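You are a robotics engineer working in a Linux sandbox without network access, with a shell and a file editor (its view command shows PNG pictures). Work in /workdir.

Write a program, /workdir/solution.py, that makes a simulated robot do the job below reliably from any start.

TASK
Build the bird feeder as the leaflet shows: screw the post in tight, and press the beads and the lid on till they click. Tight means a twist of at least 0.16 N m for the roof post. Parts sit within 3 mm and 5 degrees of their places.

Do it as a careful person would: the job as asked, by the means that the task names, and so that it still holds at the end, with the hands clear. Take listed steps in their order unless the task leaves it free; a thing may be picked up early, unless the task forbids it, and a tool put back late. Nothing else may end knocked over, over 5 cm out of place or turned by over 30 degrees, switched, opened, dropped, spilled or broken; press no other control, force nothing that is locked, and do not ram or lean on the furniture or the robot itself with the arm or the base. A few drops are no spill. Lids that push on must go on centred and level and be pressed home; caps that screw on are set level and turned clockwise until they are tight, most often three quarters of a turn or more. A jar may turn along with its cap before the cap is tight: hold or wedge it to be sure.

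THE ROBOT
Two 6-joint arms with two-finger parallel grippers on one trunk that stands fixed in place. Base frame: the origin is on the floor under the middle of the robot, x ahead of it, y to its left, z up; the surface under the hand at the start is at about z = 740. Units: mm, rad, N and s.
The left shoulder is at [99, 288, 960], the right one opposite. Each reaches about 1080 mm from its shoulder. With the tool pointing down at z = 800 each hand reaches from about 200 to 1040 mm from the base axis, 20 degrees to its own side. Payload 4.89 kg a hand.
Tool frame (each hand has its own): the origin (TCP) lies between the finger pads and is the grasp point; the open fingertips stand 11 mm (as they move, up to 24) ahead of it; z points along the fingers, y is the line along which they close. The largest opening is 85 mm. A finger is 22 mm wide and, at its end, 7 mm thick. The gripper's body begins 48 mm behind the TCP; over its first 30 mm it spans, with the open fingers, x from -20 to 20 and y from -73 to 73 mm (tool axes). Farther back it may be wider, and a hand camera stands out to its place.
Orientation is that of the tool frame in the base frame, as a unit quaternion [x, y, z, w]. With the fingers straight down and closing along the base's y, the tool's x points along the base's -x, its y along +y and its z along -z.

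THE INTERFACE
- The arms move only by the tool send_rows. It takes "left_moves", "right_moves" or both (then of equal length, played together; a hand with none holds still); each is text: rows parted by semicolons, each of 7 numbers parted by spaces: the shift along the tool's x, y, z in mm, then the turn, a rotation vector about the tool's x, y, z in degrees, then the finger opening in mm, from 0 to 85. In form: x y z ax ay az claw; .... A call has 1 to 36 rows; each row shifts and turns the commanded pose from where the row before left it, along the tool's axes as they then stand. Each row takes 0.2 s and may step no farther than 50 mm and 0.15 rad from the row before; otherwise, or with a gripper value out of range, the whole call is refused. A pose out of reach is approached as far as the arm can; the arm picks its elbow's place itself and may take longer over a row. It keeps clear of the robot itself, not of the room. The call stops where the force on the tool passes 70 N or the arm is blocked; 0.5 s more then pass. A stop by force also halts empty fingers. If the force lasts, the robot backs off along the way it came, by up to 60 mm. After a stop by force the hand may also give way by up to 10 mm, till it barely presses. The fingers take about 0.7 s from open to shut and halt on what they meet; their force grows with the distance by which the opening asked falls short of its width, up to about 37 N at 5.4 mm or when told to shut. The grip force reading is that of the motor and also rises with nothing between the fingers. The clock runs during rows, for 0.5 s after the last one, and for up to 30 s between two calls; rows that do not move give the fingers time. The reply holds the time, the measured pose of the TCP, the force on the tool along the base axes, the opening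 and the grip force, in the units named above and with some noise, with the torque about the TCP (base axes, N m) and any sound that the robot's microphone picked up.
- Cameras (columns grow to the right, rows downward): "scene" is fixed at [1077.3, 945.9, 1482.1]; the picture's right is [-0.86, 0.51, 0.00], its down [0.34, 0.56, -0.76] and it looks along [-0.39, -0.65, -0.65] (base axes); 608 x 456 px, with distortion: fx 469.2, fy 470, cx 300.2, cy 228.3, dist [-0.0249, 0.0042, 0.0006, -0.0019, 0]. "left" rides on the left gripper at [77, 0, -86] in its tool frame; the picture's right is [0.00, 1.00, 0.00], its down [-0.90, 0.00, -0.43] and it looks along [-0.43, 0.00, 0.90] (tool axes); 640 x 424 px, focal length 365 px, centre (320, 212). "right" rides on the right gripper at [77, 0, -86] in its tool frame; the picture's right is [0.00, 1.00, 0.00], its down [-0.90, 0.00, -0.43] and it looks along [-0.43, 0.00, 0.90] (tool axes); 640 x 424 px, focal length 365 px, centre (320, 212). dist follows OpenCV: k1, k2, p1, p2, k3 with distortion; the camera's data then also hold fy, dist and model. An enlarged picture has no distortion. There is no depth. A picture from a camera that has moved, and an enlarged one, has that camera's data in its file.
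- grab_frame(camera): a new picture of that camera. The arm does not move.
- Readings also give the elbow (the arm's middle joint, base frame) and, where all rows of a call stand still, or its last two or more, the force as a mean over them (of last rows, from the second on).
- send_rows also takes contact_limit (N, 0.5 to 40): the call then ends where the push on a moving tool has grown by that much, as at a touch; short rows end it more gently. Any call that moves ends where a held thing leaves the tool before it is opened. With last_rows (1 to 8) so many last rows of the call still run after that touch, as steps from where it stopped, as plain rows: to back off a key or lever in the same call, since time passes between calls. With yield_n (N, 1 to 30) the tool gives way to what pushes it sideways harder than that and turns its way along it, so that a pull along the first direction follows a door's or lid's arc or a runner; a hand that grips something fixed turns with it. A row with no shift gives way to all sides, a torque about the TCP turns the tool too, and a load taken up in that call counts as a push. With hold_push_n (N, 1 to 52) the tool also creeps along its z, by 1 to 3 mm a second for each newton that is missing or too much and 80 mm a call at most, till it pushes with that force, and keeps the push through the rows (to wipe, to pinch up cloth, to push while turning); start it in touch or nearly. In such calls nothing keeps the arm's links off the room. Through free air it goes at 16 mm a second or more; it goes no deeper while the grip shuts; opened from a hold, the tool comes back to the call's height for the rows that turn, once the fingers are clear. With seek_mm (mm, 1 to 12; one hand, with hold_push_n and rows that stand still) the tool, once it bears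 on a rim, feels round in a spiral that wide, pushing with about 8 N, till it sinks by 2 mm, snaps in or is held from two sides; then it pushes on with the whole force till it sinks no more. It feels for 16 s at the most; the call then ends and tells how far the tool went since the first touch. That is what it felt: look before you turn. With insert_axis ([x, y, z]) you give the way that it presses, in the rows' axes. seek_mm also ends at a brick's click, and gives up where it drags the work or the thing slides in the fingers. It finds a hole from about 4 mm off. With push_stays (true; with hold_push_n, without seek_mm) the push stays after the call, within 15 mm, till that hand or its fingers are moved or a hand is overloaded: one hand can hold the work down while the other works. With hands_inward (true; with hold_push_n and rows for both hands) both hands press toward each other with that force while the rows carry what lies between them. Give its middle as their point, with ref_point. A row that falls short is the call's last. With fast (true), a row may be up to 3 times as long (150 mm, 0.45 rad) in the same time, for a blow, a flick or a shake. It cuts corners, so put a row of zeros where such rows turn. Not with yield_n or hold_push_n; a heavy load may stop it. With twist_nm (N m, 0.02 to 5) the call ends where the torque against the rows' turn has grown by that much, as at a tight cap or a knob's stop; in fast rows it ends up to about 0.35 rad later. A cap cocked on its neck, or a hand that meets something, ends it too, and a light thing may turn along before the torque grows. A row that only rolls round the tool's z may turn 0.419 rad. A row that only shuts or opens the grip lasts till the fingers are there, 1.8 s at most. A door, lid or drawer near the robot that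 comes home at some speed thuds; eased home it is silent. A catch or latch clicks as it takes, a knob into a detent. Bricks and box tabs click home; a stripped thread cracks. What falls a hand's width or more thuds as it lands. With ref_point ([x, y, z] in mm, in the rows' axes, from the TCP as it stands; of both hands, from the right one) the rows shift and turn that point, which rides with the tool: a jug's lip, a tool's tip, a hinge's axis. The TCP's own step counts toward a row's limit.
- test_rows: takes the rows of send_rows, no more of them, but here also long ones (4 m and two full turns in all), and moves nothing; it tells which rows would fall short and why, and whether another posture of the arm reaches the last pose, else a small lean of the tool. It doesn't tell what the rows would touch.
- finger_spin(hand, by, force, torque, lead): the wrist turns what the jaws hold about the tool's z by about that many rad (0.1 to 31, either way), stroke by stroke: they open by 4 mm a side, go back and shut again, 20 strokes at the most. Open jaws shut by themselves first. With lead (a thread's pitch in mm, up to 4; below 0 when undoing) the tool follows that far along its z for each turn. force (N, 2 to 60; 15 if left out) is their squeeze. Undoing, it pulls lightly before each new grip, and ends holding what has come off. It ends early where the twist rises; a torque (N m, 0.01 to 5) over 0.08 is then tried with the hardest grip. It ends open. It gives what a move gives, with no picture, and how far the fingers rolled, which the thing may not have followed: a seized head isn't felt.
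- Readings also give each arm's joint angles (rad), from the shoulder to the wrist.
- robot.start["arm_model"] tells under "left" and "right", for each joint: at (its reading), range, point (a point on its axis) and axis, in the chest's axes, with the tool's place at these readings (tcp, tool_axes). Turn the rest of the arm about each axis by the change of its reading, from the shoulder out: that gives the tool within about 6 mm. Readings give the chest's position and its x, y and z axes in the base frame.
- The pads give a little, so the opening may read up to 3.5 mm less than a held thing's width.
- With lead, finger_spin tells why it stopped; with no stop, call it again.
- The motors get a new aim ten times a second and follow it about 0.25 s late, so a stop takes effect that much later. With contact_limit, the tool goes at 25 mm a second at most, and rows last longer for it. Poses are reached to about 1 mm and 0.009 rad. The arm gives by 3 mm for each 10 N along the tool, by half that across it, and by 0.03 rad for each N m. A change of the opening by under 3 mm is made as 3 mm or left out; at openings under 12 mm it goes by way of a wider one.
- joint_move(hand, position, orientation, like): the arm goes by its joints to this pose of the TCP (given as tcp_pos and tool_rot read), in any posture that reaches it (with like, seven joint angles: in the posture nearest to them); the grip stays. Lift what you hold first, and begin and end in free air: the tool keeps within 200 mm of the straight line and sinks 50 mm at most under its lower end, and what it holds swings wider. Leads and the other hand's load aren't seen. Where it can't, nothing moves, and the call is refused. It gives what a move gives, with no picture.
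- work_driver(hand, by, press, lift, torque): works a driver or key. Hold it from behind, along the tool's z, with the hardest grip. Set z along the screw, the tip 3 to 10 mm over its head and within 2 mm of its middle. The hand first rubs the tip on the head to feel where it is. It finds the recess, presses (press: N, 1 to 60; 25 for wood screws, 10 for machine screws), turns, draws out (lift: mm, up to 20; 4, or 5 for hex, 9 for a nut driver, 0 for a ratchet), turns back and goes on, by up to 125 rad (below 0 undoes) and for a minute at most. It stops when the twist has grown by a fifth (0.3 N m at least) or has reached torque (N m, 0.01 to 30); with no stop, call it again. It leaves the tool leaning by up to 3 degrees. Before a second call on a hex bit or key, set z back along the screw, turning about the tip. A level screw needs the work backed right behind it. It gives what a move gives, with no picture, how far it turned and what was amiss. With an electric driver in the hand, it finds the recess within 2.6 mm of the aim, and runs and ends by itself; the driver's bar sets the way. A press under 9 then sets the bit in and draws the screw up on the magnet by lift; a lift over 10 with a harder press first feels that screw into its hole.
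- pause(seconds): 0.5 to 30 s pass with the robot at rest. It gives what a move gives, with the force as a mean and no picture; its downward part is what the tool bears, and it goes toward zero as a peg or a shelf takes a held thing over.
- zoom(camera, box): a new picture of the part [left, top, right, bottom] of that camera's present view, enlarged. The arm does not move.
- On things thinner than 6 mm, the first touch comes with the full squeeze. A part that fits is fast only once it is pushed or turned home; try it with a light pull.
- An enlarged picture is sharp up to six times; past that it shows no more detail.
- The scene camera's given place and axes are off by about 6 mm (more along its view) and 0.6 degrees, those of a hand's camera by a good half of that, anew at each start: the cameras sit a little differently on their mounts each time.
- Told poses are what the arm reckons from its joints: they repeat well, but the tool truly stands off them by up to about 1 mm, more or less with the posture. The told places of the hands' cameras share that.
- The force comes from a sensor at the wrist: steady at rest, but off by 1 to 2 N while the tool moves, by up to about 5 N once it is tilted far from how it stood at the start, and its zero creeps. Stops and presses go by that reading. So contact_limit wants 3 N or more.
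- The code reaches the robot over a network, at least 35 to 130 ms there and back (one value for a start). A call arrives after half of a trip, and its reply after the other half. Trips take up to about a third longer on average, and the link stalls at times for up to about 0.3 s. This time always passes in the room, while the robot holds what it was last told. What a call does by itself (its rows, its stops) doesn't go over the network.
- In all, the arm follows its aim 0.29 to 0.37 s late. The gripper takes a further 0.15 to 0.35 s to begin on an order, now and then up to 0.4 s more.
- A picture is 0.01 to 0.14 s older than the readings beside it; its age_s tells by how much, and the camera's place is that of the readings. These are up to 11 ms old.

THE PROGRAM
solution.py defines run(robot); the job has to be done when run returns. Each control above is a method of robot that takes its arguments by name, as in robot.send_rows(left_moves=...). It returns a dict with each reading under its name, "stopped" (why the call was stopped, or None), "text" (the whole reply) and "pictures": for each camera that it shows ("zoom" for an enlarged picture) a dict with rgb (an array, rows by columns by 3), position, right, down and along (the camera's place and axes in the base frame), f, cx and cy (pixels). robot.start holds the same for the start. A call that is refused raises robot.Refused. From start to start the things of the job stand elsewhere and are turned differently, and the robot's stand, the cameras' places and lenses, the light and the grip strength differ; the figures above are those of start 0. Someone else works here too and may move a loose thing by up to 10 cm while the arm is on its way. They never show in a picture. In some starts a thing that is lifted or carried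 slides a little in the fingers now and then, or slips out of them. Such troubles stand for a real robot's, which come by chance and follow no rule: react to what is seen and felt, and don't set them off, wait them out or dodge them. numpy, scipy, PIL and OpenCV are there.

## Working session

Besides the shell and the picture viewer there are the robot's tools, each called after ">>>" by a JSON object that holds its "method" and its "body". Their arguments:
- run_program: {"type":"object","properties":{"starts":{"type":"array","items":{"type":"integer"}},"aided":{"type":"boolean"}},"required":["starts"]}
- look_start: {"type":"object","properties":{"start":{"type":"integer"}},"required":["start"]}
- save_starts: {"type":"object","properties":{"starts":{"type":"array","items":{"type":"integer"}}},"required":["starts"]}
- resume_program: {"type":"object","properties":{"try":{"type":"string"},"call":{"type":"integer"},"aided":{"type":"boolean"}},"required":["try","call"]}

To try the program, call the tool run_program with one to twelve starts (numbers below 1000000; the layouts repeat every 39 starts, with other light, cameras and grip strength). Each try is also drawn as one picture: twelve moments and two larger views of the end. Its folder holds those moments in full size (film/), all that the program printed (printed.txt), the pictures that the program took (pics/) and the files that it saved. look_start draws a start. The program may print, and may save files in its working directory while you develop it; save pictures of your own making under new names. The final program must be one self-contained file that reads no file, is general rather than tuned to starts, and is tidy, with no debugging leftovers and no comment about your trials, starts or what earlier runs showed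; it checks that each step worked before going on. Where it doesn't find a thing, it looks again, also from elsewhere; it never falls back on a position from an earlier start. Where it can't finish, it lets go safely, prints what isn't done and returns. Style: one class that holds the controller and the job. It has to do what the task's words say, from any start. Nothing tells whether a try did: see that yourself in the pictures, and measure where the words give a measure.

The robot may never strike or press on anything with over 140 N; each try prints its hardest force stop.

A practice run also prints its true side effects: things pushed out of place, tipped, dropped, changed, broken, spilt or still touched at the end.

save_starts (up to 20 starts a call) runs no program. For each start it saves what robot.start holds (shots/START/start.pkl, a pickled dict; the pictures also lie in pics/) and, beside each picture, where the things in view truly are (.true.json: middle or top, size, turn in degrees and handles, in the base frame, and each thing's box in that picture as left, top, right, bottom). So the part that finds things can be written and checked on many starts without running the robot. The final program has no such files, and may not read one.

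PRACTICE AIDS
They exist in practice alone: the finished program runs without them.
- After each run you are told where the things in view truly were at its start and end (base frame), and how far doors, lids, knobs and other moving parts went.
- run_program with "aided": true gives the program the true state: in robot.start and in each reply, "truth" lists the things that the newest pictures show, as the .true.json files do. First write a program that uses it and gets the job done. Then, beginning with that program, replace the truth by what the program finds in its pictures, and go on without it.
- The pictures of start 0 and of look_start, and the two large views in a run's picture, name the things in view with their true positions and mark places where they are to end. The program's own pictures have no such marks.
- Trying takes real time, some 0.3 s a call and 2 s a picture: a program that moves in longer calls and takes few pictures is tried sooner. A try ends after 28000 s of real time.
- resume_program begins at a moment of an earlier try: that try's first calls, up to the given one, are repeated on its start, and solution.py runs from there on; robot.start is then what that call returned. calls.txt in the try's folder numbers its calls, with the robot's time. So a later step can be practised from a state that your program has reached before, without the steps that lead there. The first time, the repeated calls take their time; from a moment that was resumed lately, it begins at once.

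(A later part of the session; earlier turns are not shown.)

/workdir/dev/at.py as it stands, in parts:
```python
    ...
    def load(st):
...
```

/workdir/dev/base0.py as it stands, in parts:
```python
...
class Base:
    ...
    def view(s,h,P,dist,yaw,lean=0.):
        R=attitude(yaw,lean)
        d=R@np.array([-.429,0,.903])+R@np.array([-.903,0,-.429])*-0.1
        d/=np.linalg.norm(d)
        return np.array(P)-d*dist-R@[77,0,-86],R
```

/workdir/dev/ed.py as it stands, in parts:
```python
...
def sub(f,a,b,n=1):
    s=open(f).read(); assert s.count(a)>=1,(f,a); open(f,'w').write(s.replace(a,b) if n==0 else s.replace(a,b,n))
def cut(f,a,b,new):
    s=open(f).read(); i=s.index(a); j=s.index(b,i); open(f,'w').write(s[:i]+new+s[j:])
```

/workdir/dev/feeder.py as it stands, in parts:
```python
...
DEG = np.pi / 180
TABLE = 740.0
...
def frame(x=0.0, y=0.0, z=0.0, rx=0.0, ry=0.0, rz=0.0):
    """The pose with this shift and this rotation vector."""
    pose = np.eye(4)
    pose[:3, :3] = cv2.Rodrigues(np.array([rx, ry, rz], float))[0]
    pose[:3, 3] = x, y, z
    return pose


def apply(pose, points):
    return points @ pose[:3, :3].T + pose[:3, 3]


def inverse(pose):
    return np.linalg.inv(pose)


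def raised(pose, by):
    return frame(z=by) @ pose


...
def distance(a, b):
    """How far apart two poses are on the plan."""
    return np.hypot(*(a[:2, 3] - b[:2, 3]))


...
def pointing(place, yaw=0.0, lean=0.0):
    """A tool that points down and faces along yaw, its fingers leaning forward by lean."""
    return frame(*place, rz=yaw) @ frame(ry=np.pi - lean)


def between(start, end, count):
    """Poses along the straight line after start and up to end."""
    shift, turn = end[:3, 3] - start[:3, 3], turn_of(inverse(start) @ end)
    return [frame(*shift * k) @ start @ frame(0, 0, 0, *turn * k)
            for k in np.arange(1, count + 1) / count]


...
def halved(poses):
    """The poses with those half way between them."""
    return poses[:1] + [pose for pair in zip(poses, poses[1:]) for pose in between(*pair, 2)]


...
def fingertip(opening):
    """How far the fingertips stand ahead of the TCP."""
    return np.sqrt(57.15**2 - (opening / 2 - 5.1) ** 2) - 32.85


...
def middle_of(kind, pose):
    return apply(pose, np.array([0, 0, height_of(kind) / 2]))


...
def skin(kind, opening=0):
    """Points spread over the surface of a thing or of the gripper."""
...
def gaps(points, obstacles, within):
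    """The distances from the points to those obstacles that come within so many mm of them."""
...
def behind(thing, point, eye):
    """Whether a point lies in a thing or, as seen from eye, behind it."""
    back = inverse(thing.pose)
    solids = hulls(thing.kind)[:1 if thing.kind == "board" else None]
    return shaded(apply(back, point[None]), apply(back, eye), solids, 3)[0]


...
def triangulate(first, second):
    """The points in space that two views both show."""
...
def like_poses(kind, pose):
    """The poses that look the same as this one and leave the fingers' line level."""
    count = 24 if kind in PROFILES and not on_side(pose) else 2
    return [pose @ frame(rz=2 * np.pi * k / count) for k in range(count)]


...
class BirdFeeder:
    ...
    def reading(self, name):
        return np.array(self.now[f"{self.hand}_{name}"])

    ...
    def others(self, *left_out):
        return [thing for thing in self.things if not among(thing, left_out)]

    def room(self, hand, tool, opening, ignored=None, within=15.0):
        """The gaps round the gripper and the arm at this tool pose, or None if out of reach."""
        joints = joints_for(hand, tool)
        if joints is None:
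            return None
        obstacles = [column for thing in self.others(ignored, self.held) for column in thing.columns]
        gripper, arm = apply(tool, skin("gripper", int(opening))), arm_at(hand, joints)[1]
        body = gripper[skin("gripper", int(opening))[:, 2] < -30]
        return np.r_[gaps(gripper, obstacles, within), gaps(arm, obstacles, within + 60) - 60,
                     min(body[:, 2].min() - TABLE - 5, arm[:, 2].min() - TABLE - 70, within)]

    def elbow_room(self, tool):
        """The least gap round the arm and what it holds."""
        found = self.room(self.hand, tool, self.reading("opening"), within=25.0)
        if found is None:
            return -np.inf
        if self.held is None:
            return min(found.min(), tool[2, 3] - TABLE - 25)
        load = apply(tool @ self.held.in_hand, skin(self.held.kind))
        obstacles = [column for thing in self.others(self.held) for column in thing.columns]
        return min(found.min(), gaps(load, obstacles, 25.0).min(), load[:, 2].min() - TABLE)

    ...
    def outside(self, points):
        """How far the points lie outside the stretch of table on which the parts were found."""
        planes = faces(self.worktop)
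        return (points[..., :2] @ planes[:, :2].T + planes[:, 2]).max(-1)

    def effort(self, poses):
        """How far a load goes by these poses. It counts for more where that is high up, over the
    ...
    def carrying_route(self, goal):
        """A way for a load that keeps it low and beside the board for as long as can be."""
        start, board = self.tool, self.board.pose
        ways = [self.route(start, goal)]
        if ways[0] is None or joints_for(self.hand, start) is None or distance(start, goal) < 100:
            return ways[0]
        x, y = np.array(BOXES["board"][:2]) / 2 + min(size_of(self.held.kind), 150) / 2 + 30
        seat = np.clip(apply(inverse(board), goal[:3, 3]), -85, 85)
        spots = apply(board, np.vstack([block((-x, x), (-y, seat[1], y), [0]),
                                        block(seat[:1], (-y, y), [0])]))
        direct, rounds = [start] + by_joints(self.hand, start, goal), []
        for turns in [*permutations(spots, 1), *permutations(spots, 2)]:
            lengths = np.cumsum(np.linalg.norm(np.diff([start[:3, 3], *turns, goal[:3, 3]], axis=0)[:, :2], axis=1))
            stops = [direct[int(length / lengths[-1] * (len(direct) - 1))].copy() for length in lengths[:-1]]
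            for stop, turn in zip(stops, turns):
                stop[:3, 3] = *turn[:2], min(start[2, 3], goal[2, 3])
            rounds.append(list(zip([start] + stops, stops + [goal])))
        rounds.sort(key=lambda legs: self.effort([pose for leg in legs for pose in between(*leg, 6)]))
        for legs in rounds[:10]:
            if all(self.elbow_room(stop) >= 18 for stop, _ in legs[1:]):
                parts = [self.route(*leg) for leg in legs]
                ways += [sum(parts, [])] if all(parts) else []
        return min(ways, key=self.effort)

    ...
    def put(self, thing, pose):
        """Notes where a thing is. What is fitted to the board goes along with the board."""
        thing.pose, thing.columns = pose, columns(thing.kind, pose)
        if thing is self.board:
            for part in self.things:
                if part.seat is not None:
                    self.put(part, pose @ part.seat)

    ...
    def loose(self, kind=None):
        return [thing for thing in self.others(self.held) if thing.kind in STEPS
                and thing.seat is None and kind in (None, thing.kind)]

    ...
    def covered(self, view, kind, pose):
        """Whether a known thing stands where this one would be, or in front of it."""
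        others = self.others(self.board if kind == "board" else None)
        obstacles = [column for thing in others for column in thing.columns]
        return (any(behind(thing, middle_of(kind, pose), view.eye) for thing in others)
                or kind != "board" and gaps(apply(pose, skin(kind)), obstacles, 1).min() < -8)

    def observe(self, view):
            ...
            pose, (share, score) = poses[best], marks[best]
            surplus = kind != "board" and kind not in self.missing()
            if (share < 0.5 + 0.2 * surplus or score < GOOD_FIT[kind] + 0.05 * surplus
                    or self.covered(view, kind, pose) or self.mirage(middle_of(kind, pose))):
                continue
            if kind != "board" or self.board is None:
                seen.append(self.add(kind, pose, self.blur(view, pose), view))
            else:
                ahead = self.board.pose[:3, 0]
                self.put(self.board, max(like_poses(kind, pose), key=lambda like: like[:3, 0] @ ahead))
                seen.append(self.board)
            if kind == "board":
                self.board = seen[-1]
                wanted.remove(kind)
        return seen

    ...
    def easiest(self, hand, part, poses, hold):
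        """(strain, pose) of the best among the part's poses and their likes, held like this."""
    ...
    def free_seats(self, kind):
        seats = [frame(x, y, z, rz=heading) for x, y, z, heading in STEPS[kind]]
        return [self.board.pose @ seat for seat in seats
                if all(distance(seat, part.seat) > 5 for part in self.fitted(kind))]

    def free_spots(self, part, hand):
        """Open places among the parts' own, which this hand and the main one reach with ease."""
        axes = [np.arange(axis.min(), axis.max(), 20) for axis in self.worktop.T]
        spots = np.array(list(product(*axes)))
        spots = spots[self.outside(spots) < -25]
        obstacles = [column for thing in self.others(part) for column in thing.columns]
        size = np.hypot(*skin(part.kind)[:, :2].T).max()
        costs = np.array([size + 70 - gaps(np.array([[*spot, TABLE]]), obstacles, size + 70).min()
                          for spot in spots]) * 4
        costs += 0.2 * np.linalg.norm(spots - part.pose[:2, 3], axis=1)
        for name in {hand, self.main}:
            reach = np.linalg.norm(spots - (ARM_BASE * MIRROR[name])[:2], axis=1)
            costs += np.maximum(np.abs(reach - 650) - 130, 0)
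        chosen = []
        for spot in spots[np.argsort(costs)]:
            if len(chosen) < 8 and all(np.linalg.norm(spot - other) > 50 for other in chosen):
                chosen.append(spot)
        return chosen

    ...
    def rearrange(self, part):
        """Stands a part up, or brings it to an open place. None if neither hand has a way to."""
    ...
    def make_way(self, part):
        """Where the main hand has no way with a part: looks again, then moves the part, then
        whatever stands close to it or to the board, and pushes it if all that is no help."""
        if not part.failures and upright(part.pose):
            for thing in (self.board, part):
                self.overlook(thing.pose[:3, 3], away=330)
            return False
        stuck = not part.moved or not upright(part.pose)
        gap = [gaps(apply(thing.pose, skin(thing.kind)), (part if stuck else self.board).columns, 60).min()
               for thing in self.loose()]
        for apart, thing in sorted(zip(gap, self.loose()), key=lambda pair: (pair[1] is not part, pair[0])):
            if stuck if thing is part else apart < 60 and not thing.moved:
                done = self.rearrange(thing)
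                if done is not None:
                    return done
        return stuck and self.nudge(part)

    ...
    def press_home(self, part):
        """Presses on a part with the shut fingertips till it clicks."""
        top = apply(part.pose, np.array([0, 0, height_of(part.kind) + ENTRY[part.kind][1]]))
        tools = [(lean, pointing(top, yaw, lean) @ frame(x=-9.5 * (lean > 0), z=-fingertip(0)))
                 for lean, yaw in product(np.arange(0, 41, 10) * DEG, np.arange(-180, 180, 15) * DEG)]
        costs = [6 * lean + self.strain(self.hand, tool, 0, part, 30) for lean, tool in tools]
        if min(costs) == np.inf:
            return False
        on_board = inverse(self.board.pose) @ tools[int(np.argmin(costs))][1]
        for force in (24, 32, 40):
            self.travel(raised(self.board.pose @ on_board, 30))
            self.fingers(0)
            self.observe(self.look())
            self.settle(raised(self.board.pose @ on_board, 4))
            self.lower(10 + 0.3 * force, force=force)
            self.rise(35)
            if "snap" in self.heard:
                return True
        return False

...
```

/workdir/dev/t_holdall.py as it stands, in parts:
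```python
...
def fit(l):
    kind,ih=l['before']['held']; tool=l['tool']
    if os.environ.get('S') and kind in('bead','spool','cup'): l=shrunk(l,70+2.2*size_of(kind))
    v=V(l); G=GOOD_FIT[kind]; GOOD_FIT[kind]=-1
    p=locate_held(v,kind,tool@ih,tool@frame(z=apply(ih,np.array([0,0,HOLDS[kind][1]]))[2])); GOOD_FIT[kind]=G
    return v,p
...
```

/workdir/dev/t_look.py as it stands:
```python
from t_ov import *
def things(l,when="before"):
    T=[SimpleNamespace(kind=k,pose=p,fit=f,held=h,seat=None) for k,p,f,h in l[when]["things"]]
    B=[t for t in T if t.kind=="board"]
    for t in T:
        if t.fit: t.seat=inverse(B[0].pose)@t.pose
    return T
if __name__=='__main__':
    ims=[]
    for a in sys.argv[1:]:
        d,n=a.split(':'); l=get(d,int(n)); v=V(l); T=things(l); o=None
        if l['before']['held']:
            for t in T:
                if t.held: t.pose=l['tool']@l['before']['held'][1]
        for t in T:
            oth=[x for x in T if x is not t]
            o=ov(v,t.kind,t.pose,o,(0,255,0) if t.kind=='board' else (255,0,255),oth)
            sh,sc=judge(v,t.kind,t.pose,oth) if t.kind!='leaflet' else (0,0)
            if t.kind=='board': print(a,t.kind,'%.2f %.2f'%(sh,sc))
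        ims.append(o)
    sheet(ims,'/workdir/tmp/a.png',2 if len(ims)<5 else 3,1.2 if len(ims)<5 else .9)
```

```bash
cd /workdir/dev; sed -i "s/    if os.environ.get('S') and kind in/    if os.environ.get('S') and kind in/" t_holdall.py; S=1 python3 t_holdall.py z 032 031 030 021; python3 - <<'EOF'
import pickle,numpy as np
R=pickle.load(open('/workdir/tmp/hold_z.pkl','rb'))
for r in R:
    if np.linalg.norm(r[4][[0,2]])>3.3: print(r[0],r[1],r[2],'%.2f'%r[3],r[4].round(1),r[5].round(1))
EOF
```

```text
post       n73 score p0/5/50 [0.43 0.47 0.64] low 0 | |d| p50 [0.38 1.33 0.4 ] p95 [1.4 2.8 4. ] []
cup        n63 score p0/5/50 [0.4 0.6 0.7] low 0 | |d| p50 [0.46 0.41 0.29] p95 [1.3 0.8 1.6] []
spool      n154 score p0/5/50 [0.53 0.59 0.72] low 0 | |d| p50 [0.31 0.43 0.21] p95 [2.6 1.2 3. ] []
long rail  n48 score p0/5/50 [0.68 0.73 0.87] low 0 | |d| p50 [0.22 0.29 0.27] p95 [1.  0.8 0.8] []
short rail n52 score p0/5/50 [0.64 0.67 0.77] low 0 | |d| p50 [0.27 0.35 0.28] p95 [0.6 0.8 2.5] []
bead       n174 score p0/5/50 [0.52 0.55 0.63] low 0 | |d| p50 [0.18 0.5  0.14] p95 [0.6 1.3 0.4] []
lid        n26 score p0/5/50 [0.59 0.6  0.67] low 0 | |d| p50 [0.27 0.17 0.28] p95 [2.  0.7 3.7] []
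021_start9 261 cup 0.73 [-3.4  0.4 -5.2] [ 0.  -2.4 -0. ]
030_start0 45 post 0.74 [-1.4 -2.1  4.8] [-0.  -1.4 -0.6]
030_start0 413 short rail 0.81 [0.2 0.4 5.4] [ 0.   4.6 -0. ]
030_start12 34 post 0.67 [ 0.8 -0.5  4. ] [-0.1 -0.6  0. ]
031_start0 38 post 0.82 [-0.6 -2.4  3.8] [-0.1 -1.2 -0.8]
031_start13 35 post 0.71 [-1.6 -0.5  9.5] [-0.2 -2.3 -0.1]
031_start14 56 post 0.75 [ 0.9 -0.9  4.1] [-0.1 -0.8  0.1]
031_start15 160 spool 0.64 [  6.7   0.6 -12.7] [ 0.  0. -0.]
031_start15 171 spool 0.67 [  7.    0.3 -12.8] [0.1 0.2 0. ]
031_start15 182 spool 0.67 [  7.1   0.8 -12.4] [ 0.   0.3 -0. ]
031_start15 185 spool 0.65 [  7.2   0.6 -12.7] [ 0.   0.3 -0. ]
031_start15 194 spool 0.83 [  6.9  -0.4 -12.5] [ 0.   0.1 -0. ]
031_start15 416 lid 0.64 [-3.5 -0.4  4. ] [ 0.1 -1.1  0. ]
031_start16 35 post 0.72 [3.5 0.4 5.9] [-0.1 -0.7  0.1]
031_start18 39 post 0.79 [-1.   0.5  3.2] [-0.2 -1.1  0.2]
031_start2 162 spool 0.67 [ 3.9 -0.4  0.4] [-0.  -0.1  0. ]
031_start8 112 cup 0.71 [-3.3  0.8 -5.1] [-0.1 -3.   0. ]
031_start8 154 spool 0.82 [ 2.4  0.4 -2.6] [-0.   0.6 -0. ]
031_start8 348 lid 0.70 [2.2 0.6 5.6] [ 0.1 -0.3 -0. ]
032_start6 194 spool 0.62 [-2.4  0.5 -3.1] [-0.  -0.1 -0. ]
032_start6 197 spool 0.58 [-2.3  0.4 -3. ] [-0.  0. -0.]
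032_start6 200 spool 0.57 [-2.3  0.6 -3. ] [-0.  -0.1 -0. ]
032_start6 203 spool 0.59 [-2.2  0.6 -3.2] [-0. -0. -0.]
032_start6 211 spool 0.65 [-3.2 -0.6  6.4] [-0.  14.1  0. ]
```

```bash
cd /workdir; awk 'length>100 {print FILENAME":"FNR": "length": "$0}' src/p*.py; python3 -m pyflakes dev/feeder.py 2>&1 | head
```

```text
src/p3_job.py:30: 105:         return frame(*self.reading("tcp_pos"), *Rotation.from_quat(self.reading("tool_rot")).as_rotvec())
src/p3_job.py:58: 101:         """Ends within a fraction of a mm of goal. The joints stick, so each try comes from above."""
src/p3_job.py:84: 101:         obstacles = [column for thing in self.others(ignored, self.held) for column in thing.columns]
src/p3_job.py:113: 101:             away = ((min(distance(pose, start), distance(pose, goal)), pose) for pose in halved(way))
src/p3_job.py:114: 103:             if all(self.elbow_room(pose) >= min(spare + far / 3, 18) for far, pose in away if far > 1):
src/p3_job.py:129: 103:         weights = 3 * over + (places[:, 2] - TABLE) / 50 + np.clip(self.outside(places) / 10 + 1, 0, 6)
src/p3_job.py:144: 116:             lengths = np.cumsum(np.linalg.norm(np.diff([start[:3, 3], *turns, goal[:3, 3]], axis=0)[:, :2], axis=1))
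src/p3_job.py:145: 109:             stops = [direct[int(length / lengths[-1] * (len(direct) - 1))].copy() for length in lengths[:-1]]
src/p3_job.py:149: 102:         rounds.sort(key=lambda legs: self.effort([pose for leg in legs for pose in between(*leg, 6)]))
src/p3_job.py:298: 103:                 self.put(self.board, max(like_poses(kind, pose), key=lambda like: like[:3, 0] @ ahead))
src/p3_job.py:333: 102:             self.cloud = np.vstack([self.cloud] + [triangulate(old, view) for old in self.wide_views])
src/p4_work.py:272: 107:         gap = [gaps(apply(thing.pose, skin(thing.kind)), (part if stuck else self.board).columns, 60).min()
src/p4_work.py:274: 108:         for apart, thing in sorted(zip(gap, self.loose()), key=lambda pair: (pair[1] is not part, pair[0])):
src/p4_work.py:286: 102:         for back, side, up in product((0, 120, 240), (0, 90, -90, 160, -160, 230, -230), (0, 35, 70)):
src/p4_work.py:287: 102:             tool = frame(*over[:3, 1] * side + np.cross([0, 0, back], over[:3, 1])) @ raised(over, up)
src/p4_work.py:320: 103:         strain, pose = self.easiest(self.hand, part, self.free_seats(part.kind), inverse(part.in_hand))
src/p4_work.py:400: 102:                  for lean, yaw in product(np.arange(0, 41, 10) * DEG, np.arange(-180, 180, 15) * DEG)]
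src/p4_work.py:469: 103:             part = min(self.loose(kind), key=lambda p: (p.failures, distance(p.pose, self.board.pose)))
python3.13: No module named pyflakes
```

```bash
cd /workdir/dev; cat > e6.py <<'EOF'
from ed import *
sub(J,'''        return frame(*self.reading("tcp_pos"), *Rotation.from_quat(self.reading("tool_rot")).as_rotvec())
''','''        turn = Rotation.from_quat(self.reading("tool_rot")).as_rotvec()
        return frame(*self.reading("tcp_pos"), *turn)
''')
sub(J,'"""Ends within a fraction of a mm of goal. The joints stick, so each try comes from above."""','"""Ends within a fraction of a mm of goal. As the joints stick, it comes from above."""')
sub(J,'''    def room(self, hand''','''    def obstacles(self, *left_out):
        return [column for thing in self.others(*left_out) for column in thing.columns]

    def room(self, hand''')
sub(J,'obstacles = [column for thing in self.others(ignored, self.held) for column in thing.columns]','obstacles = self.obstacles(ignored, self.held)')
sub(J,'''        obstacles = [column for thing in self.others(self.held) for column in thing.columns]
        return min(found.min(), gaps(load, obstacles, 25.0).min(), load[:, 2].min() - TABLE)''','''        return min(*found, *gaps(load, self.obstacles(self.held), 25.0), load[:, 2].min() - TABLE)''')
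sub(J,'''            away = ((min(distance(pose, start), distance(pose, goal)), pose) for pose in halved(way))
            if all(self.elbow_room(pose) >= min(spare + far / 3, 18) for far, pose in away if far > 1):
''','''            poses = halved(way)
            away = (min(distance(pose, start), distance(pose, goal)) for pose in poses)
            if all(self.elbow_room(pose) >= min(spare + far / 3, 18)
                   for pose, far in zip(poses, away) if far > 1):
''')
sub(J,'''        weights = 3 * over + (places[:, 2] - TABLE) / 50 + np.clip(self.outside(places) / 10 + 1, 0, 6)
''','''        beyond = np.clip(self.outside(places) / 10 + 1, 0, 6)
        weights = 3 * over + beyond + (places[:, 2] - TABLE) / 50
''')
cut(J,'''            lengths = np.cumsum(''','''        for legs in rounds[:10]''','''            corners = np.array([start[:3, 3], *turns, goal[:3, 3]])[:, :2]
            lengths = np.cumsum(np.linalg.norm(np.diff(corners, axis=0), axis=1))
            stops = [direct[int(share * (len(direct) - 1))].copy()
                     for share in lengths[:-1] / lengths[-1]]
            for stop, turn in zip(stops, turns):
                stop[:3, 3] = *turn[:2], min(start[2, 3], goal[2, 3])
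            rounds.append(list(zip([start] + stops, stops + [goal])))
        rounds.sort(key=lambda legs: self.effort(sum((between(*leg, 6) for leg in legs), [])))
''')
sub(J,'''        others = self.others(self.board if kind == "board" else None)
        obstacles = [column for thing in others for column in thing.columns]
        return (any(behind(thing, middle_of(kind, pose), view.eye) for thing in others)
                or kind != "board" and gaps(apply(pose, skin(kind)), obstacles, 1).min() < -8)
''','''        others = self.others(self.board if kind == "board" else None)
        if any(behind(thing, middle_of(kind, pose), view.eye) for thing in others):
            return True
        return kind != "board" and gaps(apply(pose, skin(kind)), self.obstacles(), 1).min() < -8
''')
sub(J,'''                ahead = self.board.pose[:3, 0]
                self.put(self.board, max(like_poses(kind, pose), key=lambda like: like[:3, 0] @ ahead))
''','''                reverse = pose[:3, 0] @ self.board.pose[:3, 0] < 0
                self.put(self.board, pose @ frame(rz=np.pi * reverse))
''')
sub(J,'''            self.cloud = np.vstack([self.cloud] + [triangulate(old, view) for old in self.wide_views])
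''','''            points = [triangulate(earlier, view) for earlier in self.wide_views]
            self.cloud = np.vstack([self.cloud, *points])
''')
sub(W,'''        obstacles = [column for thing in self.others(part) for column in thing.columns]
''','''        obstacles = self.obstacles(part)
''',0)
cut(W,'''        gap = [gaps(apply(thing.pose''','''                done = self.rearrange(thing)''','''        crowded = (part if stuck else self.board).columns
        near = [(gaps(apply(thing.pose, skin(thing.kind)), crowded, 60).min(), thing)
                for thing in self.loose() if thing is not part and not thing.moved]
        for gap, thing in [(0, part)] * stuck + sorted(near, key=lambda pair: pair[0]):
            if gap < 60:
''')
sub(W,'''        for back, side, up in product((0, 120, 240), (0, 90, -90, 160, -160, 230, -230), (0, 35, 70)):
            tool = frame(*over[:3, 1] * side + np.cross([0, 0, back], over[:3, 1])) @ raised(over, up)
''','''        sides, across = (0, 90, -90, 160, -160, 230, -230), over[:3, 1]
        for back, side, up in product((0, 120, 240), sides, (0, 35, 70)):
            tool = frame(*across * side + np.cross([0, 0, back], across)) @ raised(over, up)
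''')
sub(W,'''        strain, pose = self.easiest(self.hand, part, self.free_seats(part.kind), inverse(part.in_hand))
''','''        seats = self.free_seats(part.kind)
        strain, pose = self.easiest(self.hand, part, seats, inverse(part.in_hand))
''')
sub(W,'''        tools = [(lean, pointing(top, yaw, lean) @ frame(x=-9.5 * (lean > 0), z=-fingertip(0)))
                 for lean, yaw in product(np.arange(0, 41, 10) * DEG, np.arange(-180, 180, 15) * DEG)]
''','''        leans, yaws = np.arange(0, 41, 10) * DEG, np.arange(-180, 180, 15) * DEG
        tools = [(lean, pointing(top, yaw, lean) @ frame(x=-9.5 * (lean > 0), z=-fingertip(0)))
                 for lean, yaw in product(leans, yaws)]
''')
sub(W,'''            part = min(self.loose(kind), key=lambda p: (p.failures, distance(p.pose, self.board.pose)))
''','''            part = min(self.loose(kind),
                       key=lambda thing: (thing.failures, distance(thing.pose, self.board.pose)))
''')
EOF
python3 e6.py; cd ..; python3 build.py; awk 'length>100 {print FILENAME":"FNR": "length": "$0}' src/p*.py; grep -n "def make_way" -A20 src/p4_work.py; python3 - <<'EOF'
import ast,builtins,re
src=open('/workdir/dev/feeder.py').read(); t=ast.parse(src)
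defs=[n.name for n in ast.walk(t) if isinstance(n,ast.FunctionDef)]+[x.id for n in t.body if isinstance(n,ast.Assign) for tg in n.targets for x in ast.walk(tg) if isinstance(x,ast.Name)]
for d in set(defs):
    if len(re.findall(r'\b'+d+r'\b',src))<2: print('unused',d)
EOF
```

```text
264:    def make_way(self, part):
265-        """Where the main hand has no way with a part: looks again, then moves the part, then
266-        whatever stands close to it or to the board, and pushes it if all that is no help."""
267-        if not part.failures and upright(part.pose):
268-            for thing in (self.board, part):
269-                self.overlook(thing.pose[:3, 3], away=330)
270-            return False
271-        stuck = not part.moved or not upright(part.pose)
272-        crowded = (part if stuck else self.board).columns
273-        near = [(gaps(apply(thing.pose, skin(thing.kind)), crowded, 60).min(), thing)
274-                for thing in self.loose() if thing is not part and not thing.moved]
275-        for gap, thing in [(0, part)] * stuck + sorted(near, key=lambda pair: pair[0]):
276-            if gap < 60:
277-                done = self.rearrange(thing)
278-                if done is not None:
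279-                    return done
280-        return stuck and self.nudge(part)
281-
282-    # ------------------------------------------------------------ fitting
283-
284-    def lookout(self, over):
unused __init__
```

```bash
cd /workdir; rm -rf tmp/src_033; cp -r src tmp/src_033; df -h /workdir | tail -1; du -sh runs
```

```text
/dev/vda        252G   12G   70G  14% /
9.2G	runs
```

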